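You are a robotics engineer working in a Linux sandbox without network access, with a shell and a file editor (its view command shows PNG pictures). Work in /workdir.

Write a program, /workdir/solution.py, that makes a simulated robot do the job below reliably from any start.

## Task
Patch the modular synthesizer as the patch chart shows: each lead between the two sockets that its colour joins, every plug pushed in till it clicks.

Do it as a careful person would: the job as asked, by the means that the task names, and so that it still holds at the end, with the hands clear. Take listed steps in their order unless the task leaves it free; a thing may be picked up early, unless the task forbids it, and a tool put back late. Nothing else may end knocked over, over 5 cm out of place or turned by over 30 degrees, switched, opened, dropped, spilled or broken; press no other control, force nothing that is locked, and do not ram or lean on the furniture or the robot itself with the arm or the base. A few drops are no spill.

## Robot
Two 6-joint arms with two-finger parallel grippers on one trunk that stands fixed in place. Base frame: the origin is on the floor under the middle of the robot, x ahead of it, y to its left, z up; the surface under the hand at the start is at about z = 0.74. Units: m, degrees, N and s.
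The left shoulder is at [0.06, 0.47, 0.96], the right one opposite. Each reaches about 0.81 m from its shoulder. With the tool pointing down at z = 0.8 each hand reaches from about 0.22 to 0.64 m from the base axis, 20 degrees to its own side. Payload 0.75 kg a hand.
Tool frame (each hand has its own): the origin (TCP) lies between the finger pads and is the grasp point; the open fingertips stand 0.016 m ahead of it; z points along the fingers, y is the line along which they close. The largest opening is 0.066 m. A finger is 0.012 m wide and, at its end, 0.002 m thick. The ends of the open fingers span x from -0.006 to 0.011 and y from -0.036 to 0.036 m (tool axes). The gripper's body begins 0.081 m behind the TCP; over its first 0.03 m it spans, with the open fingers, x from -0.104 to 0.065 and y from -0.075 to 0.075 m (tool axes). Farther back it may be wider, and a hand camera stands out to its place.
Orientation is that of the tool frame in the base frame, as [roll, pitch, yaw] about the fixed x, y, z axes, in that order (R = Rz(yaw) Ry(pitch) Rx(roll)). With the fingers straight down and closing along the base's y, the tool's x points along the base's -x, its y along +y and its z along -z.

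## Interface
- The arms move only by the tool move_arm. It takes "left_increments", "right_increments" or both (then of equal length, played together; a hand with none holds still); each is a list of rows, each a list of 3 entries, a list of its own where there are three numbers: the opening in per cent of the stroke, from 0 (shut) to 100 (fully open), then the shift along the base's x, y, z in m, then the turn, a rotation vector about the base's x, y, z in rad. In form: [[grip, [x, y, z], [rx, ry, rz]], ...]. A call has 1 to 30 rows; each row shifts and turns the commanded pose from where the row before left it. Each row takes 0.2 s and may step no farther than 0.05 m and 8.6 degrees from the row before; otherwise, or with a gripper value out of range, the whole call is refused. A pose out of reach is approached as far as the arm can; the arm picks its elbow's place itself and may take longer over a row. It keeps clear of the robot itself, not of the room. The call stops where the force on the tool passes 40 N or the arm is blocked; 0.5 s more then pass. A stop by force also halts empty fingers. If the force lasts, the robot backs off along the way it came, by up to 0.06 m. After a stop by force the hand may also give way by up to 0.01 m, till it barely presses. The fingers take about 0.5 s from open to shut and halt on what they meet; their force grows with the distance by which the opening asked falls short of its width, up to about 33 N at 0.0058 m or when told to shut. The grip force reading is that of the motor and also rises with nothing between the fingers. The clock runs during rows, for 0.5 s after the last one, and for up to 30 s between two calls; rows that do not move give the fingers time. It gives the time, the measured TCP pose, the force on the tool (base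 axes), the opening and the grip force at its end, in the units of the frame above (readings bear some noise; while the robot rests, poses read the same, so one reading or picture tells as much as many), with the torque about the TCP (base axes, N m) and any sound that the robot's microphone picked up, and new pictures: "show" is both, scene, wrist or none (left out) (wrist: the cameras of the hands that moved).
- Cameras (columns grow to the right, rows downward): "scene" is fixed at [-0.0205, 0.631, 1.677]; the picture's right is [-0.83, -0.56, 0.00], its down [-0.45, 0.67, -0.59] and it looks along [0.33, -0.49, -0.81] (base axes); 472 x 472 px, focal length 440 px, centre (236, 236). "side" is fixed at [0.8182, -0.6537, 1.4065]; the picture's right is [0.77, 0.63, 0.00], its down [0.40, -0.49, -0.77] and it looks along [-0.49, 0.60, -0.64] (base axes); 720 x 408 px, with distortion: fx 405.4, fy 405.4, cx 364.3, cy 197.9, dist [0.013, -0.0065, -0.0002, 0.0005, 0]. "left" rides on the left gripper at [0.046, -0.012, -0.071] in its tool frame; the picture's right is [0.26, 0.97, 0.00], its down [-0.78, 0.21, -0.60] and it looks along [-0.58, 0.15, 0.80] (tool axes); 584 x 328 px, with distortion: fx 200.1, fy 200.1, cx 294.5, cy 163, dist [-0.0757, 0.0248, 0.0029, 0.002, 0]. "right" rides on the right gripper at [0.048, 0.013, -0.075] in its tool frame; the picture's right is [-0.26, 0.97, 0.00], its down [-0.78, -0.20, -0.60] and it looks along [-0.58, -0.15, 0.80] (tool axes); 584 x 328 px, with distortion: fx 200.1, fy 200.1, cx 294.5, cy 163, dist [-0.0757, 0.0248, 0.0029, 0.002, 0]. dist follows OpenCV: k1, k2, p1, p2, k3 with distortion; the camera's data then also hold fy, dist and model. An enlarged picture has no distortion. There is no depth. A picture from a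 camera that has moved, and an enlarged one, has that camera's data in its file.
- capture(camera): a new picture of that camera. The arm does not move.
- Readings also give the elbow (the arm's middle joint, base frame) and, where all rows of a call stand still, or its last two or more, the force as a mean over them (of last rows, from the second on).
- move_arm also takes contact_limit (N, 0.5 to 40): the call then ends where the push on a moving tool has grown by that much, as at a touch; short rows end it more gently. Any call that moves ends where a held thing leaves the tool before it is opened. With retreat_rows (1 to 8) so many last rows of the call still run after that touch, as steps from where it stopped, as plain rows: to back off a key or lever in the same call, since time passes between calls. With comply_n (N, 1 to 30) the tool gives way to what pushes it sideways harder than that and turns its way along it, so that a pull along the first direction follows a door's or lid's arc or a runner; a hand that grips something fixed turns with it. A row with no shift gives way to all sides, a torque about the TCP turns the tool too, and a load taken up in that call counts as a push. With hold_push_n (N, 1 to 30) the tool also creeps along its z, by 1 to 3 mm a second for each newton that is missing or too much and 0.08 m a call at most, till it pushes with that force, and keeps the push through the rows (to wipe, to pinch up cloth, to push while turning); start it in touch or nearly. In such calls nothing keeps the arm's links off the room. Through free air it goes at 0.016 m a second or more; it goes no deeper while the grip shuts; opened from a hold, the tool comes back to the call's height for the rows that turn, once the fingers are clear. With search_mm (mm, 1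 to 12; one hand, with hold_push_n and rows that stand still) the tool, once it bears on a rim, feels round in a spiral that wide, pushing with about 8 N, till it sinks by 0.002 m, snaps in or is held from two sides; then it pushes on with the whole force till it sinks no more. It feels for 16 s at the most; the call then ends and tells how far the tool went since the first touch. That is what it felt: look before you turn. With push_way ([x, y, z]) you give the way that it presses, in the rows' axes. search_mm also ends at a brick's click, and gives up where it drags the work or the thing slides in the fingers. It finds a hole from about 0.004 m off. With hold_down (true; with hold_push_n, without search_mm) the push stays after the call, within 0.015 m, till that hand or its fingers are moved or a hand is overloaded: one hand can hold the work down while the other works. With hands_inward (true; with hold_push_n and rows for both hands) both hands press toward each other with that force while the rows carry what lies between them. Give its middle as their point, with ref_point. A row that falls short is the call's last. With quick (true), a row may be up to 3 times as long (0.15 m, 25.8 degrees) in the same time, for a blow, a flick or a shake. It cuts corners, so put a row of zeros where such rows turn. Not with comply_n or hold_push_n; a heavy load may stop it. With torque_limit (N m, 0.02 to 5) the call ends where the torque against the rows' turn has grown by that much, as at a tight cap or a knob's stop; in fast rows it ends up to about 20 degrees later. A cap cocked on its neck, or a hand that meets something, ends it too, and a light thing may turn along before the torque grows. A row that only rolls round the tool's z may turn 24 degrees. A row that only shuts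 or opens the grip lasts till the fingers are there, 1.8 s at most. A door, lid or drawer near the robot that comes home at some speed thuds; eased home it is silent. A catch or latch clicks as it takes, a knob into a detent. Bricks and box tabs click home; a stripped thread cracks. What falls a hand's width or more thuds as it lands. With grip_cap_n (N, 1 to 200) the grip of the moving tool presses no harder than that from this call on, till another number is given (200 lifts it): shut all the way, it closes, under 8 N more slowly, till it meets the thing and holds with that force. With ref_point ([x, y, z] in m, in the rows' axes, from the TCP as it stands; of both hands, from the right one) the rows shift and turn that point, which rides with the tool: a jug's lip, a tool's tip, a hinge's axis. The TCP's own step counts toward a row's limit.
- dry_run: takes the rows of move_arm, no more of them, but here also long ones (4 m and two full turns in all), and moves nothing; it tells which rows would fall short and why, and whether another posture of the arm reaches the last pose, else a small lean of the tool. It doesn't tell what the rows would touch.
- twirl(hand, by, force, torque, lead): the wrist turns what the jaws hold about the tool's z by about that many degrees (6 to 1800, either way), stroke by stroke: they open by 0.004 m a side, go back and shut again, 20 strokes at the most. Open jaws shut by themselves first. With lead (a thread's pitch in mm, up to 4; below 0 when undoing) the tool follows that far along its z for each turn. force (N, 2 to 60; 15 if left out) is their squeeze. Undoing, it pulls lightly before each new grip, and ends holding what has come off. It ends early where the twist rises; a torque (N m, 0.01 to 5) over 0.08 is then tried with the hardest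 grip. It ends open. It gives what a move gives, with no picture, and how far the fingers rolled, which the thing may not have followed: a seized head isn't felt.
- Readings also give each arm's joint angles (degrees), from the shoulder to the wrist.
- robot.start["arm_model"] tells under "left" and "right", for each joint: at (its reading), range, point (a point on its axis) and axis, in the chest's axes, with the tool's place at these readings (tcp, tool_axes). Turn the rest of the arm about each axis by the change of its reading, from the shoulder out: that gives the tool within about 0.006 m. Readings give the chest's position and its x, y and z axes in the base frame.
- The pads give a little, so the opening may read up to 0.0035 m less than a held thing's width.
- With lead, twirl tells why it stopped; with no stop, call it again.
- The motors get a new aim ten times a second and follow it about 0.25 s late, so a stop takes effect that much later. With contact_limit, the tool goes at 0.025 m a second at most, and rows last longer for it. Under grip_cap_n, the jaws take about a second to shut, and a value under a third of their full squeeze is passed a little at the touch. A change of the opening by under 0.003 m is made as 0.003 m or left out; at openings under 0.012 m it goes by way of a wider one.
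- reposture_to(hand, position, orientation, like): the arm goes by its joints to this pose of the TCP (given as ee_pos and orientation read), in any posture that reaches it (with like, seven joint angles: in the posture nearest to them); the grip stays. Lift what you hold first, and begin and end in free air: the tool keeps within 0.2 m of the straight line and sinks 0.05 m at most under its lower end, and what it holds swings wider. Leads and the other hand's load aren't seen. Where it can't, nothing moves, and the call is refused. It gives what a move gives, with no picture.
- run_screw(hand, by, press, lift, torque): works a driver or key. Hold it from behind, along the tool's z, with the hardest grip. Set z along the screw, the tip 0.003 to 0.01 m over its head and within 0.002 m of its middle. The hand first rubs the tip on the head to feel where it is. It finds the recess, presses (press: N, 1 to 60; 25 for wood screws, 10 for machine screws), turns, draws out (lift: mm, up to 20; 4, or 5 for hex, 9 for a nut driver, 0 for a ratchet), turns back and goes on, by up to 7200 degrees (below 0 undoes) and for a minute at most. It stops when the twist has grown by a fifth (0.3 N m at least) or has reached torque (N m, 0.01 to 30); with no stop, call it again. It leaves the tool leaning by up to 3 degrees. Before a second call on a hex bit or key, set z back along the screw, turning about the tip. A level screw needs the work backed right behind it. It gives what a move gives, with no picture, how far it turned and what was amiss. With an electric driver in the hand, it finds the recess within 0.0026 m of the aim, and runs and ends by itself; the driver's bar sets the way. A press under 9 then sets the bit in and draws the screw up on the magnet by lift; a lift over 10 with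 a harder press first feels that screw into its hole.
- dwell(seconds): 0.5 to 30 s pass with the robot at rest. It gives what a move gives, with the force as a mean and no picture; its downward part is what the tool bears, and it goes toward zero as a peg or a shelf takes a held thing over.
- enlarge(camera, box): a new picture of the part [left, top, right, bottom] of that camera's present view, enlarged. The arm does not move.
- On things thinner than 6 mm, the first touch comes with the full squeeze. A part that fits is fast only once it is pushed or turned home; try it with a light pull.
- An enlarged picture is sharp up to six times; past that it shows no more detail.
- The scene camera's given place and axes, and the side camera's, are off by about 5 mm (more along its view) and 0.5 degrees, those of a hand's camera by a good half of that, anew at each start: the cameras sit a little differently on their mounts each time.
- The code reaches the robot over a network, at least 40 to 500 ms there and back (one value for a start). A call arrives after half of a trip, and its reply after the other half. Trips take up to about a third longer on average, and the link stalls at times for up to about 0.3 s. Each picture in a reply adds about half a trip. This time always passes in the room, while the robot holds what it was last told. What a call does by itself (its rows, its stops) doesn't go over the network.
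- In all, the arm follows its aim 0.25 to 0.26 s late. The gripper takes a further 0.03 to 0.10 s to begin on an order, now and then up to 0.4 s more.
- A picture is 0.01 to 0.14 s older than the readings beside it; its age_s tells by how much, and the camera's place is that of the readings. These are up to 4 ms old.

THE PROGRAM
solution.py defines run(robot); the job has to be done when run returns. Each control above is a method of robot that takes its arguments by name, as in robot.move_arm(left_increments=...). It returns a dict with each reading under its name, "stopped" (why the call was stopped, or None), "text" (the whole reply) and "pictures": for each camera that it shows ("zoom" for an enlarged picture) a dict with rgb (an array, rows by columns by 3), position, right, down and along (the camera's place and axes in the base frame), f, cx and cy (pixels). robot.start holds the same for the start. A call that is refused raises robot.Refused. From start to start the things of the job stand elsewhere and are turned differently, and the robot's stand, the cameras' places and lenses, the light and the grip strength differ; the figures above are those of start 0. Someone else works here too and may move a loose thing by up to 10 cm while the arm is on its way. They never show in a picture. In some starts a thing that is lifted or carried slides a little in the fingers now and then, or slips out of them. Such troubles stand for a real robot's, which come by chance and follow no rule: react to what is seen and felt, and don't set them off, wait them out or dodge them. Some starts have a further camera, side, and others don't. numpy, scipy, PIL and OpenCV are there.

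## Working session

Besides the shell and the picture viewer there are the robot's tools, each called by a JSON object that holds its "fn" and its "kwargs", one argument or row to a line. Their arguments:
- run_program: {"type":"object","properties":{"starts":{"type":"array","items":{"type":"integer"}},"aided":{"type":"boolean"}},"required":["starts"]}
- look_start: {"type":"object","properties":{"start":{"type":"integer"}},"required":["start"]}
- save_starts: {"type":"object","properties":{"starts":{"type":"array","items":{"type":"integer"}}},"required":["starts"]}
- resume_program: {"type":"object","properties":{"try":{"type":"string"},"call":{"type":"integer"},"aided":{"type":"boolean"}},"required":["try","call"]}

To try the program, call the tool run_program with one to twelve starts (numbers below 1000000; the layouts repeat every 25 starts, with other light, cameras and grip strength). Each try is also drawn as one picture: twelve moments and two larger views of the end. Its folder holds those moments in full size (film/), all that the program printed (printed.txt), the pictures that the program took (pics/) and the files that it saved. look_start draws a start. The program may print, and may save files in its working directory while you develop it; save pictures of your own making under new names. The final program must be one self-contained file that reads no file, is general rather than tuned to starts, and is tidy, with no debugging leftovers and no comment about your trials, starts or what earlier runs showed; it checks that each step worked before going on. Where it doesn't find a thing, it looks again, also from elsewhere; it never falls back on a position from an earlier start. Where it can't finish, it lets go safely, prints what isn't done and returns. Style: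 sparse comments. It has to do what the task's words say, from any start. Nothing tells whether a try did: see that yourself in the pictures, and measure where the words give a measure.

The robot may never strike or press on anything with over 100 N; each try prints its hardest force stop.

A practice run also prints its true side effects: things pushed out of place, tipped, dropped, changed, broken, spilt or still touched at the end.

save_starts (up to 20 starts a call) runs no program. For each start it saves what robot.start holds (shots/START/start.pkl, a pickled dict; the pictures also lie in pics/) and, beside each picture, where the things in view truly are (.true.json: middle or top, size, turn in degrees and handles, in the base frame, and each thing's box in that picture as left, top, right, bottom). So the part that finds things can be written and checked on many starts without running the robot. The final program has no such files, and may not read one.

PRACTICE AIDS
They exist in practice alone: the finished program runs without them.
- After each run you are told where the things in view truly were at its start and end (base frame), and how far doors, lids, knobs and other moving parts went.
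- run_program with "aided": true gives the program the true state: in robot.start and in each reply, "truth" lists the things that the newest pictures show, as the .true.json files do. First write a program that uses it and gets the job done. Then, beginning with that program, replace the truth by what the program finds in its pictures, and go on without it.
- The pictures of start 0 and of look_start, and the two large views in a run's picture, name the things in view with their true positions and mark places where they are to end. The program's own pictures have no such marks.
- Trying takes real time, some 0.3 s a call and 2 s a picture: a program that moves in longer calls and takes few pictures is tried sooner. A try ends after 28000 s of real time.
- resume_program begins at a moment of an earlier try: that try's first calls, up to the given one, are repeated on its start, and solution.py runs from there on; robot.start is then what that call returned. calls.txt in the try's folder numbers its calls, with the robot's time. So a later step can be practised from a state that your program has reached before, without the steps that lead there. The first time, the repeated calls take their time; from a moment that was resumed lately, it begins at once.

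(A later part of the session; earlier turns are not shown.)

```bash
cd /workdir; cat src/h_job.py
```

```text
# ---------------------------------------------------------------- the job

# Rising pushes on a plug, with the fingers on its barrel and behind it.
BARREL_FORCES, SHOULDER_FORCES = (7, 12, 17, 20, 23, 25), (6, 14, 20, 25, 29, 32)
MOST_TROUBLES, MOST_TIME = 6, 2400


def shoulder_hold(angle):
    """The fingers shut on the boot, their tips against the back of the barrel."""
    return pose([0.0075, 0, 0.0163]) @ ry(angle) @ pose(0.0183 * Z)


def behind_hold(angle):
    return grasp(angle, BARREL_GRIP, 0.004)


def backed(tool, height):
    """A pose on the way between a socket and the free space over the cables."""
    return pose(0.45 * height * Z) @ tool @ pose(-0.6 * height * Z)


def depth(key):
    """Sockets that are far from the robot and from the panel's sides come first, so that no hand reaches over plugs."""
    return SOCKETS[key][0] - 0.8 * abs(SOCKETS[key][1])


class Job(Handler):
    def __init__(self, robot):
        super().__init__(robot)
        self.patch, self.mate_sought, self.tugged, self.troubles = {}, False, False, 0
        # The sockets whose plugs have not clicked, with the further pushes that they got, and how often each was drawn out.
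        self.unclicked, self.pinches = {}, {}

    def plan_insert(self, arm, key, holds=behind_hold):
        """Cost, tool's pose and grip angle for a plug that is home; holds gives the grip for an angle."""
        ring = place(self.seat(key)) - BARREL_END * Z
        others = np.array([place(self.seat(each)) + z * Z for each in self.seated if each != key for z in (0, 0.02, 0.04)] + [Z]) - ring

        def tools(x):
            return self.seat(key) @ rz(x[..., 0]) @ inv(holds(x[..., 1]))

        def cost(x):
            tool = tools(x)
            q, before = arm.solve(tool), arm.solve(backed(tool, 0.19))
            gap = self.clearance(self.body(arm, q, 0.024), without=key)
            sight = unit(place(tool @ arm.mount) + 0.044 * Z - ring)[..., None, :]
            blocked = over(0.018 - np.where(dot(others, sight) > 0, norm(np.cross(others, sight)), 1)).max(-1)
            spare = arm.strain(arm.solve(tools(x - [0, 5 * DEG])))
            return (arm.awkward(q) + arm.awkward(before) + 8 * spare + 300 * over(0.004 - gap) + 40 * blocked
                    + 8 * (x[..., 1] - 25 * DEG) ** 2 + 30 * over(abs(x[..., 1] - 30 * DEG) - 13 * DEG))

        best, value = minimise(cost, [0, 33 * DEG], [np.pi, 15 * DEG], rounds=8, size=100, first=500)
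        note('insert plan', arm.side, key, best / DEG, value, arm.solve(tools(best)) / DEG) #dev
        return value, tools(best), grip_angle(holds(best[1]))

    def stand_by(self, arm, key, tool):
        """Brings the second plug of a lead within its reach of the socket, out of the other hand's way."""
        other, socket = self.other(arm), boot(self.seat(key))
        bodies = [self.body(other, other.solve(backed(tool, height)), 0.03, other.hold) for height in (0, 0.1, 0.19)]
        self.travel(arm, self.plan_carry(arm, socket + [-0.04, 0.2 * arm.sign, 0.15], more=lambda plugs, body: (
            sum(100 * over(0.05 - apart(body, each)) for each in bodies)
            + 60 * over(norm(boot(plugs) - socket) - LEASH + 0.02))))

    def line_up(self, arm, key):
        """The tool's pose with its plug home in the socket, from a picture of both; also the ring's pose and the picture."""
        ring = self.panel @ pose(SOCKETS[key])
        view = self.inspect(arm, [place(ring)])
        if not from_behind(arm.hold):
            raise Failed('the plug has slipped in the fingers')
        seen, share = centre_ring(view, ring, arm.tool @ arm.hold)
        note('ring', place(inv(ring) @ seen) * 1000, share, 'tip', apply(inv(seen), ends(arm.tool @ arm.hold))[1] * 1000) #dev
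        ring = seen if share > 0.3 else ring
        return nearest_roll(ring @ pose(BARREL_END * Z) @ ry(np.pi), arm.hold, arm.tool), ring, view

    def press(self, arm, home, force, sway, advance=0.003):
        """Pushes straight down, or pulls, while rocking the plug, so that no side load jams it; gives the way left to home."""
        height = place(arm.tool - home)[2] - advance * np.sign(force)
        joints, farther = (arm.solve(pose((height - step * np.sign(force)) * Z) @ home) for step in (0, 0.004))
        friction = 0.8 * PLAY * np.sign(farther - joints) * [0, 1, 1, 0, 0, 0]
        turn, radius = np.arange(12) * np.pi / 4, sway * np.array([0.4, 0.8, 1, 1, 1, 1, 0.8, 0.6, 0.5, 0.4, 0.2, 0])
        commands = joints - arm.offset - sag(joints) + friction + arm.yielding(
            joints, vec(radius * np.cos(turn), radius * np.sin(turn), -force, 0, 0, 0))
        commands += np.outer(over(1 - np.arange(1, 13) / 3), arm.command - commands[-1])
        self.drive(arm, commands)
        note('press', force, (place(arm.tool) - place(home)) * 1000, arm.wrench[:3], self.clicks) #dev
        return place(arm.tool - home)[2]

    def lower(self, arm, home, aside, height):
        """Sets the tip of the pin to a height over its ring."""
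        self.glide(arm, pose(aside + (PIN_LENGTH + 0.006) * Z) @ home, 0.04)
        self.settle(arm, pose(aside + (PIN_LENGTH + 0.005) * Z) @ home, 0.0018)
        self.glide(arm, pose(aside + (PIN_LENGTH + height) * Z) @ home, 0.02)

    def within_room(self, arm, tools, shifts):
        """Joint angles for poses that are shifted aside as far as the knobs and the other plugs allow."""
        joints = arm.solve(pose(np.linspace(0, 1, 9)[:, None, None] * shifts) @ tools)
        free = self.clearance(self.body(arm, joints, hold=arm.hold), self.standing(self.other(arm))) > 0.002
        return joints[free[1:].cumprod(0).sum(0), np.arange(len(shifts))]

    def circle(self, arm, goal, turns, radius):
        """Goes to a pose in circles, so that cables slip off the barrel's shoulder and are not dragged down to the ring."""
        turn = np.arange(1, 12 * turns + 4) / 12
        tools = arm.tool @ nudge(np.minimum(turn / max(turns - 1, 0.25), 1)[:, None] * between(arm.tool, goal))
        radii = radius * np.minimum(3 * np.minimum(turn, turn[-1] - turn), 1)
        path = self.within_room(arm, tools, radii[:, None] * vec(np.cos(2 * np.pi * turn), np.sin(2 * np.pi * turn), 0))
        self.follow(arm, path, 0.055)

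    def sweep(self, arm, home, across, offset, stroke):
        """Shoves a cable off the ring with the pin, lest the barrel pinch it."""
        note('sweep', across, offset * 1000, stroke * 1000) #dev
        end = arm.forward(self.within_room(arm, pose((PIN_LENGTH + 0.006) * Z) @ home, stroke * across[None])[0])
        self.lower(arm, home, (offset - 0.0075) * across, 0.001)
        self.glide(arm, pose(-0.005 * Z) @ end, 0.02)

    def enter(self, arm, key, home):
        """Sets the pin into the socket; gives the tool's pose with the plug home."""
        error, strokes, turns = np.zeros(3), [0.03, 0.02], 5
        for _ in range(7):
            self.circle(arm, pose((PIN_LENGTH + 0.014) * Z) @ home, turns, 0.012)
            if self.pinches.get(key) and turns > 3:
                self.circle(arm, pose((PIN_LENGTH + 0.009) * Z) @ home, 2, 0.014 + 0.01 * self.pinches[key])
            home, ring, view = self.line_up(arm, key)
            above = pose((PIN_LENGTH + 0.014) * Z - error) @ home
            if norm(ends(arm.tool @ arm.hold) - ends(above @ arm.hold)).max() > 0.007:
                self.glide(arm, above, 0.04)
                home, ring, view = self.line_up(arm, key)
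            home = pose(-error) @ home
            cable = cable_on(view, ring, arm.tool @ arm.hold)
            if cable and strokes:
                self.sweep(arm, home, *cable, strokes.pop())
            else:
                self.lower(arm, home, 0, -0.003)
                left = place(arm.tool - home)[2]
                note('down', (place(arm.tool) - place(home)) * 1000, arm.wrench[:3]) #dev
                for _ in range(3):
                    before, left = left, self.press(arm, home, 2.5, 2, 0.004)
                    if left < PIN_LENGTH - 0.006:
                        return home
                    if before - left < 0.001:
                        break
                error = self.stalled(arm, key)
            self.glide(arm, pose(0.05 * Z) @ arm.tool)
            home, turns = self.line_up(arm, key)[0], 3
        raise Failed('the pin did not find its socket')

    def stalled(self, arm, key):
        """The error in the place of a tip that rests on the ring, which tells its distance better than a picture does."""
        self.relax(arm)
        _, ring, view = self.line_up(arm, key)
        sight = ends(arm.tool @ arm.hold)[1] + PIN_RADIUS * Z - place(view.pose)
        error = sight * ((place(ring) + PIN_RADIUS * Z - place(view.pose))[2] / sight[2] - 1)
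        note('stalled', error * 1000) #dev
        return error * (norm(error) < 0.004)

    def withdraw(self, arm):
        self.let_go(arm)
        self.glide(arm, backed(arm.tool, 0.14))

    def draw_out(self, arm, home):
        force, left = 5, place(arm.tool - home)[2]
        for _ in range(16):
            before, left = left, self.press(arm, home, -force, 4)
            if left > PIN_LENGTH + 0.002:
                return self.glide(arm, backed(arm.tool, 0.1))
            force = min(force + 5, 28) if left - before < 0.003 else max(force - 8, 5)
        self.relax(arm)
        self.withdraw(arm)
        raise Failed('the plug is stuck')

    def push_home(self, arm, key, home, forces):
        clicks, left = self.clicks, np.inf
        try:
            for force in forces + 3 * forces[-1:]:
                before, left = left, self.press(arm, home, force, 4)
                if self.clicks > clicks or left < -0.005 or force == forces[-1] and before - left < 0.0007:
                    break
            low = place(arm.tool)[2] #dev
            self.relax(arm)
            note('rebound', (place(arm.tool)[2] - low) * 1000, force) #dev
        finally:
            if self.clicks > clicks:
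                del self.unclicked[key]
            self.withdraw(arm)
        snap(self, place(self.panel) + [-0.05, 0, 0.05], 0.3) #dev

    def approach(self, arm, tool):
        """Goes to the free space over a socket; false if the synthesizer turns out to have moved."""
        above = arm.solve(backed(tool, 0.145))
        if self.panel_moved(arm, self.view(arm, self.travel(arm, above, show='wrist'))):
            return False
        if abs(above - arm.joints).max() > 0.1:
            self.travel(arm, above)
        return True

    def insert(self, arm, key):
        tool = self.plan_insert(arm, key, lambda _: arm.hold)[1]
        if self.other(arm).hold is None:
            self.park(self.other(arm))
        else:
            self.stand_by(self.other(arm), key, tool)
        if not self.approach(arm, tool):
            return
        self.inspect(arm)
        if from_behind(arm.hold):
            checkpoint(self) #dev
            home = self.enter(arm, key, nearest_roll(self.seat(key), arm.hold, tool))
            self.seated[key], self.unclicked[key] = self.colour, 0
            self.push_home(arm, key, home, BARREL_FORCES)

    def standing_plug(self, arm, key):
        """The picture's score for a plug in a socket, how far it stands out, and whether the ring looks bare."""
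        view, seat = self.zoom(arm, ends(self.seat(key)), 0.025), self.seat(key)
        plug, score = fit_plug(view, self.seated[key], near(seat @ pose(-0.008 * Z)), [0.002, 0.002, 0.03, 0.05, 0.05], True)
        bare = (norm(find_rings(view, self.panel @ pose(SOCKETS[key]), (0.02, 0.02))) < 0.003).any()
        note('stands', key, place(inv(seat) @ plug) * 1000, score, bare) #dev
        return score, place(plug - seat)[2], bare

    def unseat(self, key):
        self.hints[self.seated.pop(key)].append(place(self.seat(key)))
        self.unclicked.pop(key, None)

    def mend(self, key):
        """Pushes on the back of a plug that has not clicked; if that was in vain before, draws it out to begin anew."""
        holds = behind_hold if self.unclicked[key] else shoulder_hold
        plans = [(self.plan_insert(arm, key, holds), arm) for arm in self.arms if arm.hold is None]
        (_, home, _), arm = min(plans, key=lambda plan: plan[0][0])
        if self.other(arm).hold is None:
            self.park(self.other(arm))
        arm.grip = 0.03
        if not self.approach(arm, home):
            return
        self.glide(arm, backed(home, 0.055))
        score, height, bare = self.standing_plug(arm, key)
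        height = np.clip(height, 0, PIN_LENGTH) if score > 0.9 else 0.004
        if score > 0.9 or not bare:
            on_plug = pose((height + 0.003 * (holds is shoulder_hold)) * Z) @ home
            self.glide(arm, on_plug, 0.04)
            self.settle(arm, on_plug, 0.0015)
            self.set_grip(arm, 0)
            note('on plug', arm.opening * 1000) #dev
        if not 0.004 < arm.opening < 0.02:
            self.unseat(key)
            raise Failed('the plug does not stand in its socket')
        if holds is shoulder_hold:
            self.unclicked[key] += 1
            return self.push_home(arm, key, home, SHOULDER_FORCES)
        hold = inv(arm.tool) @ pose(height * Z) @ self.seat(key)
        self.draw_out(arm, pose(-height * Z) @ arm.tool)
        self.unseat(key)
        arm.hold, self.pinches[key] = squared(hold), self.pinches.get(key, 0) + 1
        raise Failed('the plug did not click')

    def choose(self, keys, handy):
        """The plan, arm and socket to go on with; handy is the arm that can get the plug soonest."""
        plans = [(self.plan_insert(arm, key), arm, key) for key in keys for arm in self.arms]
        return min(plans, key=lambda plan: plan[0][0] + (plan[1] is not handy) - 5 * depth(plan[2]))

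    def fetch(self, arms, keys, views):
        """Picks up a loose plug: by its pin for the other arm, by its barrel if it has to come back to this one."""
        plugs, view = self.find(arms, views)
        hook = self.hooked(plugs) if self.other_end() is None and not self.tugged else None
        choices = [(self.plan_pick(arm, plug, BY_BOOT if hook else BY_PIN + BY_BARREL, self.clutter(view, plug))[0]
                    + norm(place(plug) - arm.shoulder), arm, plug) for arm in arms for plug in (hook[:1] if hook else plugs)]
        _, arm, plug = min(choices, key=lambda choice: choice[0])
        if self.other(arm).hold is None:
            self.park(self.other(arm))
        if hook:
            self.tugged = True
            self.pick(arm, plug, BY_BOOT)
            self.unhook(arm, hook[1], view)
            return self.panel_moved(arm, self.look(arm, place(self.panel), 0.26))
        passed_on = self.choose(keys, self.other(arm))[1] is not arm
        self.pick(arm, plug, BY_PIN + BY_BARREL if passed_on != (self.troubles % 3 == 2) else BY_BARREL + BY_PIN)
        self.inspect(arm)
        if self.other_end(arm) is None:
            self.mate_sought = False
            self.hoist(arm)
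            self.lay_out(arm, view)
        else:
            self.travel(arm, self.plan_carry(arm, np.r_[boot(arm.tool @ arm.hold)[:2], self.table + 0.22]), 0.1)
            self.inspect(arm)

    def step(self, keys):
        """Takes the lead in work one move nearer to its open sockets."""
        holders = sorted((arm for arm in self.arms if arm.hold is not None), key=lambda arm: not from_behind(arm.hold))
        if not holders:
            return self.fetch(self.arms, keys, 14)
        holder, other = holders[0], self.other(holders[0])
        if from_behind(holder.hold):
            values = {key: self.plan_insert(holder, key, lambda _: holder.hold)[0] for key in keys}
            key = min(keys, key=lambda key: values[key] - 5 * depth(key))
            if values[key] < 4:
                # The second plug is picked up before the first goes in and drags it out of reach.
                handy = any(other.sign * (hint - place(self.panel))[1] > 0 for hint in self.hints[self.colour])
                if len(keys) > 1 and other.hold is None and handy and not self.mate_sought:
                    self.mate_sought = True
                    return self.fetch([other], [each for each in keys if each != key], 6)
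                return self.insert(holder, key)
        (_, _, angle), arm, _ = self.choose(keys, other if by_pin(holder.hold) else holder)
        if other.hold is not None:
            self.put_down(other)
        elif arm is other and by_pin(holder.hold):
            self.hand_over(holder, behind_hold(angle))
        elif arm is holder and not by_pin(holder.hold):
            self.hand_over(holder, grasp(-80 * DEG, PIN_GRIP + 0.001, 0.008))
        else:
            self.put_down(holder)

    def recover(self, start_over):
        """Gets the hands out of contact, and empties those whose grip is in doubt."""
        self.call('dwell', seconds=0.5)
        for arm in self.arms:
            if arm.hold is not None and arm.opening < 0.0015:
                arm.hold = None
                self.hints[self.colour].append(place(arm.tool))
            if arm.hold is None and arm.grip < 0.01:
                self.set_grip(arm, 0.026)
            with suppress(Unreachable):
                if self.clearance(self.standing(arm)) < 0.02:
                    self.glide(arm, pose(0.04 * Z) @ arm.tool)
            with suppress(Unreachable):
                if min(self.clearance(self.standing(arm)) - 0.02, self.headroom(self.standing(arm))) < 0:
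                    self.glide(arm, backed(arm.tool, 0.09), 0.05)
        for arm in self.arms:
            if arm.hold is not None and (start_over or arm.unsure):
                self.put_down(arm)

    def patch_lead(self, colour):
        self.colour, self.mate_sought, self.tugged, self.troubles, pending = colour, False, False, 0, False
        for _ in range(24):
            if self.time > MOST_TIME:
                raise GiveUp('it takes too long')
            keys = [key for key in self.patch[colour] if key not in self.seated]
            loose = [key for key in self.patch[colour] if key in self.unclicked]
            try:
                if pending:
                    self.recover(self.troubles % 3 == 0)
                    pending = False
                if self.troubles >= MOST_TROUBLES or not keys + loose:
                    break
                checkpoint(self) #dev
                self.mend(loose[0]) if loose else self.step(keys)
            except Failed as trouble:
                print('%s lead: %s' % (colour, trouble))
                note('TROUBLE', trouble) #dev
                snap(self, place(self.panel), 0.5) #dev
                self.troubles, self.tugged, pending = self.troubles + 1, False, True
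                if self.troubles > MOST_TROUBLES + 1:
                    break
        self.empty_hands()

    def empty_hands(self):
        for arm in self.arms:
            if arm.hold is not None:
                try:
                    self.put_down(arm)
                except Failed:
                    arm.hold = None
                    self.set_grip(arm, 0.026)

    def review(self):
        """Looks whether each plug still stands home in its socket."""
        sightings = {key: [(0, 0, False)] for key in self.seated}
        for arm in self.arms:
            self.park(self.other(arm))
            arm.grip, point = STROKE, apply(self.panel, [[-0.02, 0.05 * arm.sign, 0.02]])[0]
            for swing, tilt in ((0, 40), (-25, 25)):
                azimuth = np.arctan2(*(point - arm.shoulder)[1::-1]) + swing * DEG * arm.sign
                self.look(arm, point, 0.25, azimuth=azimuth, tilt=tilt * DEG)
                for key, seen in sightings.items():
                    if SOCKETS[key][1] * arm.sign > -0.01 and (max(seen)[0] < 1.2 or max(seen)[1] > 0.0035):
                        seen.append(self.standing_plug(arm, key))
        for key, seen in sightings.items():
            if max(seen)[0] < 0.9 and any(bare for _, _, bare in seen):
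                self.unseat(key)
            elif max(seen)[0] > 1.1 and max(seen)[1] > 0.005:
                self.unclicked.setdefault(key, 0)

    def missing(self):
        return [colour for colour, keys in self.patch.items() if any(key not in self.seated or key in self.unclicked for key in keys)]

    def work(self):
        for _ in range(3):
            try:
                self.calibrate()
                self.patch = self.read_chart()
                break
            except Failed as trouble:
                print('Looking again: %s.' % trouble)
                note('TROUBLE', trouble) #dev
        for _ in range(3):
            for colour in sorted(self.missing(), key=lambda colour: sorted(-depth(key) for key in self.patch[colour])):
                self.patch_lead(colour)
            self.review()
            if not self.missing():
                break

    def finish(self):
        self.empty_hands()
        for arm in self.arms:
            self.park(arm)


def run(robot):
    job = Job(robot)
    for stage in (job.work, job.finish):
        try:
            stage()
        except (Failed, GiveUp) as trouble:
            print('Stopped: %s.' % trouble)
    missing = job.missing() if job.patch else list(COLOURS)
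    print('Not patched: %s.' % ', '.join(missing) if missing else 'All leads are patched.')
```

```bash
cd /workdir; cat src/g_hand.py
```

```text
# ---------------------------------------------------------------- handling plugs

PAD = 0.0037
# Places along a plug where the fingers close on it.
PIN_GRIP, BARREL_GRIP, REAR_GRIP, BOOT_GRIP = 0.034, -0.004, -0.009, -0.029
# Ways to pick a plug up: the place along it and the fingers' opening.
BY_PIN, BY_BARREL, BY_BOOT = ([(PIN_GRIP, 0.022), (PIN_GRIP, 0.014)], [(REAR_GRIP, 0.027), (REAR_GRIP, 0.022)],
                              [(BOOT_GRIP, 0.027), (BOOT_GRIP, 0.02)])
# Ever wider searches for a held plug: their spread, their handicap, and the score that ends the searching.
SLIPS = [(np.full(5, 1.5), 0, np.inf), (np.full(5, 3.0), 0.1, 1.45), ([2.5, 2, 2.5, 2, 4.3], 0.15, np.inf)]
SURE_IN_HAND, WORST_PICK = 0.9, 6.5


def grasp(angle, along, depth):
    """A plug's pose in the tool's frame: its angle to the fingers, where on it they close, and where in them it lies."""
    return pose(vec(PAD, 0, depth)) @ ry(angle) @ pose(vec(0, 0, -along))


def grip_place(hold):
    return dot([PAD, 0, 0.008] - place(hold), axis(hold))


def grip_angle(hold):
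    return np.arctan2(hold[0, 2], hold[2, 2])


def squared(hold):
    """A hold as the shut fingers make it: midway between them and parallel to them."""
    return pose(place(hold) * [1, 0, 1]) @ ry(grip_angle(hold))


def by_pin(hold):
    return grip_place(hold) > BARREL_END


def from_behind(hold):
    return 8 * DEG < grip_angle(hold) < 52 * DEG and grip_place(hold) < 0.008 and norm(np.cross(
        [PAD, 0, 0.006] - place(hold), axis(hold))) < 0.007


def fits(opening, hold):
    """Whether the fingers' opening is that of this grip."""
    if grip_place(hold) < -BARREL_END:
        return 0.0015 < opening < 0.009
    return 0.0024 < opening < 0.0065 if by_pin(hold) else 0.0115 < opening < 0.0155


def nearest_roll(plug, hold, tool):
    """The pose nearest to the tool's that holds the plug so."""
    tools = plug @ rz(np.linspace(-np.pi, np.pi, 1441)) @ inv(hold)
    return tools[norm(between(tool, tools)[:, 3:]).argmin()]


def posed(x):
    """A plug's pose from its place, heading and slope."""
    return pose(x[..., :3]) @ rz(x[..., 3]) @ ry(np.pi / 2 + x[..., 4])


def dangling(tool, hold):
    """Soft cost of a hand's attitude: from behind, the cable has to hang away from the camera."""
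    if from_behind(hold):
        return 5 * axis(tool, 1)[..., 2] ** 2 + 3 * over(-axis(tool, 0)[..., 2])
    return 2 * over(axis(tool)[..., 2] + 0.3)


class Handler(Finder):
    def ready_place(self, arm):
        """Where this arm passes a plug on: high enough for the cable to hang clear of the sockets."""
        return apply(self.panel, [[-0.1, 0.1 * arm.sign, 0.21]])[0]

    def stretch(self, arm, plugs):
        """How far poses of an arm's plug would overdraw its lead."""
        tether = self.other_end(arm)
        return 0 if tether is None else over(norm(boot(plugs) - tether) - LEASH)

    def clutter(self, view, plug):
        """Places around a plug where a cable or another plug lies."""
        points = place(plug) + vec(*np.mgrid[-0.06:0.06:0.0014, -0.06:0.06:0.0014], -0.004).reshape(-1, 3)
        points = points[rod_distance(points, *ends(plug)) < 0.022]
        points = points[sample(coloured(view), view.project(points)) > 0.5]
        return points[~hidden(view, points, plug, 0.002)]

    def plan_pick(self, arm, plug, grips, clutter=np.zeros((0, 3))):
        against = self.standing(self.other(arm))

        def tools(x):
            return plug @ rz(x[..., 0]) @ inv(grasp(x[..., 1], x[..., 3], x[..., 2]))

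        def cost(x, along, opening):
            tool = tools(x)
            q, before = arm.solve(tool), arm.solve(tool @ pose(-0.045 * Z))
            gap = self.clearance(self.body(arm, q, opening), against)
            local = abs(apply(inv(tool), clutter) - [PAD, 0, 0])
            caught = ((local[..., 0] < 0.008) & (local[..., 1] < opening / 2 + 0.004)).sum(-1)
            return (arm.awkward(q) + 30 * arm.strain(before) + 2000 * over(-gap) + 8 * axis(tool, 1)[..., 2] ** 2
                    + 0.5 * (x[..., 1] + 80 * DEG) ** 2 + 300 * over(x[..., 2] - 0.012) + 30 * abs(x[..., 2] - 0.004)
                    + 0.1 * ((x[..., 3] - along) / 0.004) ** 4 + np.minimum(0.06 * caught, 1.5 + 0.01 * caught))

        options = []
        for (along, opening), penalty in zip(grips, (0, 0.3, 1.5, 1.8)):
            if not options or min(options)[0] > penalty + 0.3:
                best, value = minimise(lambda x: cost(x, along, opening), [0, -75 * DEG, 0.009, along],
                                       [np.pi, 50 * DEG, 0.005, 0.004], size=200, first=1000)
                options.append((value + penalty, opening, best))
        value, opening, best = min(options)
        note('   pick plan', arm.side, best[:2] / DEG, best[2:] * 1000, opening, value, len(clutter), arm.solve(tools(best)) / DEG) #dev
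        return value, tools(best), opening

    def pick(self, arm, plug, grips):
        value, tool, opening = self.plan_pick(arm, plug, grips)
        for _ in range(3):
            if value > WORST_PICK:
                raise Failed('the %s plug cannot be reached' % self.colour)
            arm.grip = 0.045
            self.travel(arm, arm.solve(tool @ pose(-0.045 * Z)))
            view = self.zoom(arm, ends(plug), 0.025)
            plug, score = self.locate(view, self.colour, place(plug))
            if score < 0.7:
                raise Failed('the %s plug is not where it was' % self.colour)
            plug = self.raised(view, plug)
            value, tool, opening = self.plan_pick(arm, plug, grips, self.clutter(view, plug))
            note('close', place(plug) * 1000, self.table * 1000, axis(plug), score, 'plan', value, opening * 1000) #dev
            miss = between(arm.tool, tool @ pose(-0.045 * Z))
            if value < WORST_PICK and norm(miss[:3]) < 0.035 and norm(miss[3:]) < 25 * DEG:
                break
        else:
            raise Failed('no steady view of the %s plug' % self.colour)
        arm.grip = opening
        self.glide(arm, tool @ pose(-0.016 * Z))
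        self.settle(arm, tool @ pose(-0.014 * Z), 0.0035)
        self.glide(arm, tool @ pose(0.001 * Z), 0.04)
        self.take(arm, plug)
        self.hints[self.colour] = [hint for hint in self.hints[self.colour] if norm(hint - place(plug)) > 0.02] or [place(plug)]
        self.glide(arm, pose(0.05 * Z) @ arm.tool)

    def take(self, arm, plug):
        hold = inv(arm.tool) @ plug
        self.set_grip(arm, 0)
        note('gripped', arm.side, arm.opening * 1000, place(hold) * 1000) #dev
        if not fits(arm.opening, hold):
            self.let_go(arm)
            raise Failed('the %s hand missed the plug' % arm.side)
        arm.hold = squared(hold)

    def let_go(self, arm):
        arm.hold = None
        self.set_grip(arm, 0.026)
        self.glide(arm, arm.tool @ pose(-0.05 * Z))

    def inspect(self, arm, also=np.zeros((0, 3))):
        """Measures where the plug lies in the fingers."""
        arm.unsure = True
        if not fits(arm.opening, arm.hold):
            raise Failed('the %s hand has lost its grip on the plug' % arm.side)
        model = slipped(arm.tool @ squared(arm.hold), grip_place(arm.hold))
        points = np.vstack([ends(arm.tool @ arm.hold), apply(arm.tool, [[-0.02, 0, 0.01], [0.02, 0, 0.01]]), also])
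        for margin in (0.018, 0.04):
            view, best = self.zoom(arm, points, margin), -np.inf
            for spread, handicap, enough in SLIPS:
                plug, score = fit_plug(view, self.colour, model, spread, True)
                if score - handicap > best:
                    best, hold = score - handicap, inv(arm.tool) @ plug
                if best > enough:
                    break
            note('in hand', arm.side, place(hold) * 1000, float(grip_angle(hold) / DEG), 'along', grip_place(hold) * 1000, 'score', best, arm.opening * 1000) #dev
            if best > SURE_IN_HAND and fits(arm.opening, hold):
                arm.hold, arm.unsure = hold, False
                return view
        raise Failed('the plug was not seen in the %s hand' % arm.side)

    def plan_carry(self, arm, home, slope=0.0, more=lambda plugs, body: 0):
        """Joint angles that bring the held plug's boot near a place; more adds to the cost of a pose."""
        against = self.standing(self.other(arm))

        def joints(x):
            return arm.solve(posed(x) @ rz(x[..., 5]) @ inv(arm.hold))

        def cost(x):
            q = joints(x)
            body = self.body(arm, q, hold=arm.hold)
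            return (arm.awkward(q) + 200 * over(0.04 - self.clearance(body, against)) + 40 * over(0.02 - self.headroom(body))
                    + dangling(arm.forward(q), arm.hold) + 0.2 * x[..., 3] ** 2 + (x[..., 4] - slope) ** 2
                    + 60 * norm((boot(posed(x)) - home) * [1, 1, 2]) ** 2 + 60 * self.stretch(arm, posed(x)) + more(posed(x), body))

        best, value = minimise(cost, np.r_[home, 0, slope, 0], [0.08, 0.1, 0.06, 1.5, 0.6, np.pi], size=150, first=800)
        note('carry', arm.side, home * 1000, (boot(posed(best)) - home) * 1000, best[3:] / DEG, value, joints(best) / DEG) #dev
        return joints(best)

    def clear_place(self, arm, view):
        """Bare table beside the synthesizer, within a lead's reach of where its plugs are passed on."""
        points = vec(*np.mgrid[0.33:0.6:0.003, -0.7:0.7:0.003], self.table + 0.004)
        others = np.max([colour_map(view, colour) for colour in COLOURS if colour != self.colour], 0)
        litter = blur(sample(others, view.project(points)) + 0.02 * ~view.shows(points), 9)
        way = (points - self.ready_place(arm))[..., :2]
        cost = (30 * litter + 100 * (norm(way) - 0.3) ** 2 + 30 * (points[..., 0] - 0.43) ** 2 + 10 * (arm.sign * way[..., 1] < 0)
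                + 40 * over(0.12 - np.minimum(self.case_distance(points), self.chart_distance(points))))
        note('clear place', points.reshape(-1, 3)[cost.argmin()] * 1000, cost.min(), litter.ravel()[cost.argmin()] * 30) #dev
        return points.reshape(-1, 3)[cost.argmin()]

    def lay_out(self, arm, view):
        """Lowers the loose plug of a hanging lead onto a clear place."""
        self.hints[self.colour] = [self.clear_place(arm, view)]
        self.travel(arm, self.plan_carry(arm, self.hints[self.colour][0] + (HANGING - 0.01) * Z, -60 * DEG))

    def hoist(self, arm):
        """Lifts the whole lead off the table, out from under other things."""
        plug = arm.tool @ arm.hold
        middle = boot(plug) - 0.12 * axis(plug)
        self.travel(arm, self.plan_carry(arm, np.r_[max(middle[0], 0.38), middle[1], self.table + HANGING + 0.04], -70 * DEG), 0.09)
        snap(self, place(arm.tool) - 0.3 * Z, 0.45) #dev
        self.inspect(arm)

    def hooked(self, plugs):
        """A plug whose cable runs straight to a foot of the synthesizer, and where it comes out from under the case."""
        gaps = np.array([rod_distance(apply(self.panel, FEET), boot(plug), boot(plug) - 0.22 * axis(plug)) for plug in plugs])
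        which, foot = np.unravel_index(gaps.argmin(), gaps.shape)
        note('feet', gaps.min(1) * 1000) #dev
        return (plugs[which], apply(self.panel, FEET * [1, 1.15, 1])[foot]) if gaps.min() < 0.05 else None

    def unhook(self, arm, edge, view):
        """Draws a lead out from round a foot: a slow pull raises that corner of the case till the other plug passes."""
        toward, against = unit((arm.shoulder - edge) * [1, 1, 0]), self.standing(self.other(arm))
        way = unit(Z + 0.35 * toward)

        def joints(x):
            turn = rz(x[..., 0]) @ ry(x[..., 1]) @ rz(x[..., 2]) @ pose(-BOOT_END * Z) @ inv(arm.hold)
            return arm.solve(pose(edge + np.outer([0.22, 0.38, 0.54], way)) @ turn[..., None, :, :])

        def cost(x):
            q = joints(x)
            gap = self.clearance(self.body(arm, q[..., 0, :], hold=arm.hold), against)
            return arm.awkward(q).sum(-1) + 200 * over(0.04 - gap) + 3 * x[..., 1] ** 2

        self.travel(arm, joints(minimise(cost, np.zeros(3), [np.pi, 0.4, np.pi], size=150, first=800)[0])[0], 0.06)
        force, stuck, arm.adrift = 8, 0, True
        while boot(arm.tool @ arm.hold)[2] < self.table + 0.52:
            before = place(arm.tool)[2]
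            reply = self.call('move_arm', **{arm.side + '_increments': [[0, [0, 0, 0], [0, 0, 0]]] * 12},
                              hold_push_n=force, push_way=way.tolist(), hold_down=True)
            rise = place(arm.tool)[2] - before
            note('PULL', force, place(arm.tool) * 1000, arm.wrench[:3], arm.opening * 1000, reply['stopped']) #dev
            stuck += rise < 0.002
            force = int(np.clip(force + (2 if rise < 0.006 else -1), 8, 30))
            if reply['stopped'] or stuck > 20:
                arm.unsure = True
                raise Failed('the lead is caught under the synthesizer')
        self.lay_out(arm, view)
        self.put_down(arm)

    def put_down(self, arm):
        """Lays the plug on the table, where a hand can get at its pin."""
        home = np.array([0.44, place(self.panel)[1] + 0.32 * arm.sign, self.table + BARREL_RADIUS])
        tether, against = self.other_end(arm), self.standing(self.other(arm))
        if tether is None and self.hints[self.colour]:
            tether = self.hints[self.colour][-1]
        others = [hint for colour in COLOURS if colour not in (self.colour, *self.seated.values()) for hint in self.hints[colour]]

        def tools(x):
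            return posed(x) @ rz(x[..., 5]) @ inv(arm.hold)

        def cost(x):
            q, plug = arm.solve(tools(x)), ends(posed(x))
            gap = self.clearance(self.body(arm, q, 0.026, arm.hold), against)
            out = arm.awkward(q) + 2000 * over(0.002 - gap) + 100 * (x[..., 2] - self.table) + 10 * norm(x[..., :3] - home) ** 2
            out += 60 * (over([0.025, 0.08] - self.case_distance(plug)) + over([0.28, 0.33] - plug[..., 0])).max(-1)
            out += sum(20 * over(0.08 - norm(plug - hint).min(-1)) for hint in others)
            out += 0.15 * x[..., 3] ** 2 + 2 * axis(tools(x), 1)[..., 2] ** 2
            return out if tether is None else out + 100 * over(norm(plug[..., 0, :] - tether) - LEASH)

        best, value = minimise(cost, np.r_[home + [0, -0.25 * arm.sign, 0.02], 0, 0.4, 0], [0.15, 0.42, 0.025, 2, 0.7, np.pi],
                               rounds=20, first=3000)
        note('put down', arm.side, best[:3] * 1000, best[3:] / DEG, value) #dev
        self.travel(arm, arm.solve(pose(0.1 * Z) @ tools(best)))
        self.glide(arm, tools(best), 0.06)
        self.hints[self.colour].append(best[:3])
        self.let_go(arm)

    def plan_handover(self, giver, hold):
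        taker, home = self.other(giver), self.ready_place(giver)

        def joints(x):
            tools = (giver, posed(x) @ rz(x[..., 5]) @ inv(giver.hold)), (taker, posed(x) @ rz(x[..., 6]) @ inv(hold))
            return [arm.solve(tool @ pose(-back * Z)) for arm, tool in tools for back in (0, 0.045)]

        def cost(x):
            give, after, take, before = joints(x)
            a, b = self.body(giver, give, 0.022), self.body(taker, take, 0.032)
            eye = place(taker.forward(before) @ taker.mount)
            sight = np.linspace(eye, x[..., :3], 6, axis=-2)[..., :5, :], np.full(5, 0.008)
            out = giver.awkward(give) + taker.awkward(take) + 30 * taker.strain(before) + 10 * giver.strain(after)
            out += 200 * (over(0.03 - self.clearance(a)) + over(0.03 - self.clearance(b)) + over(0.012 - apart(a, b)))
            out += 40 * (over(0.028 - np.minimum(apart(bulk(a), b), apart(a, bulk(b)))) + over(-apart(sight, a)))
            out += 40 * (over(0.02 - np.minimum(self.headroom(a), self.headroom(b))) + self.stretch(giver, posed(x)))
            out += dangling(giver.forward(give), giver.hold) + dangling(taker.forward(take), hold)
            out += 0.3 * x[..., 3] ** 2 + 2 * (x[..., 4] - 0.35) ** 2 + 30 * norm((x[..., :3] - home) * [1, 1, 2]) ** 2
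            # So that the turn toward the socket leaves the cable on the giver's side.
            return out + from_behind(hold) * over(-taker.sign * take[..., 5])

        best, value = minimise(cost, np.r_[home, 0, 0.35, 0, np.pi],
                               [0.06, 0.08, 0.04, 1, 0.4, np.pi, 0.5 if from_behind(hold) else np.pi], rounds=18, size=150, first=1000)
        note('handover plan', (best[:3] - home) * 1000, best[3:] / DEG, value, joints(best)[0] / DEG, joints(best)[2] / DEG) #dev
        return value, joints(best)

    def hand_over(self, giver, hold):
        taker = self.other(giver)
        value, (give, _, take, before) = self.plan_handover(giver, hold)
        if value > 2.5:
            giver.unsure = True
            raise Failed('the plug cannot be passed on as the %s hand holds it' % giver.side)
        if apart(self.body(giver, give, hold=giver.hold), self.standing(taker)) < 0.03:
            self.park(taker)
        planned = giver.hold
        self.travel(giver, give)
        self.inspect(giver)
        if norm(ends(giver.hold) - ends(planned)).max() > 0.012:
            return
        taker.grip = 0.04
        self.travel(taker, before)
        plug = giver.tool @ giver.hold
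        seen, score = fit_plug(self.zoom(taker, ends(plug), 0.02), self.colour, near(plug), [0.005, 0.005, 0.005, 0.08, 0.08], True)
        note('taker sees', between(plug, seen)[:3] * 1000, between(plug, seen)[3:] / DEG, score) #dev
        if score > SURE_IN_HAND:
            plug = seen
        else:
            self.inspect(giver)
            plug = giver.tool @ giver.hold
        tool = nearest_roll(plug, hold, taker.forward(take))
        taker.grip = 0.03
        self.glide(taker, tool @ pose(-0.025 * Z))
        self.glide(taker, tool, 0.05)
        self.settle(taker, tool, 0.0025)
        snap(self, place(plug) - 0.1 * Z, 0.35) #dev
        self.take(taker, plug)
        self.let_go(giver)
        self.inspect(taker)
```

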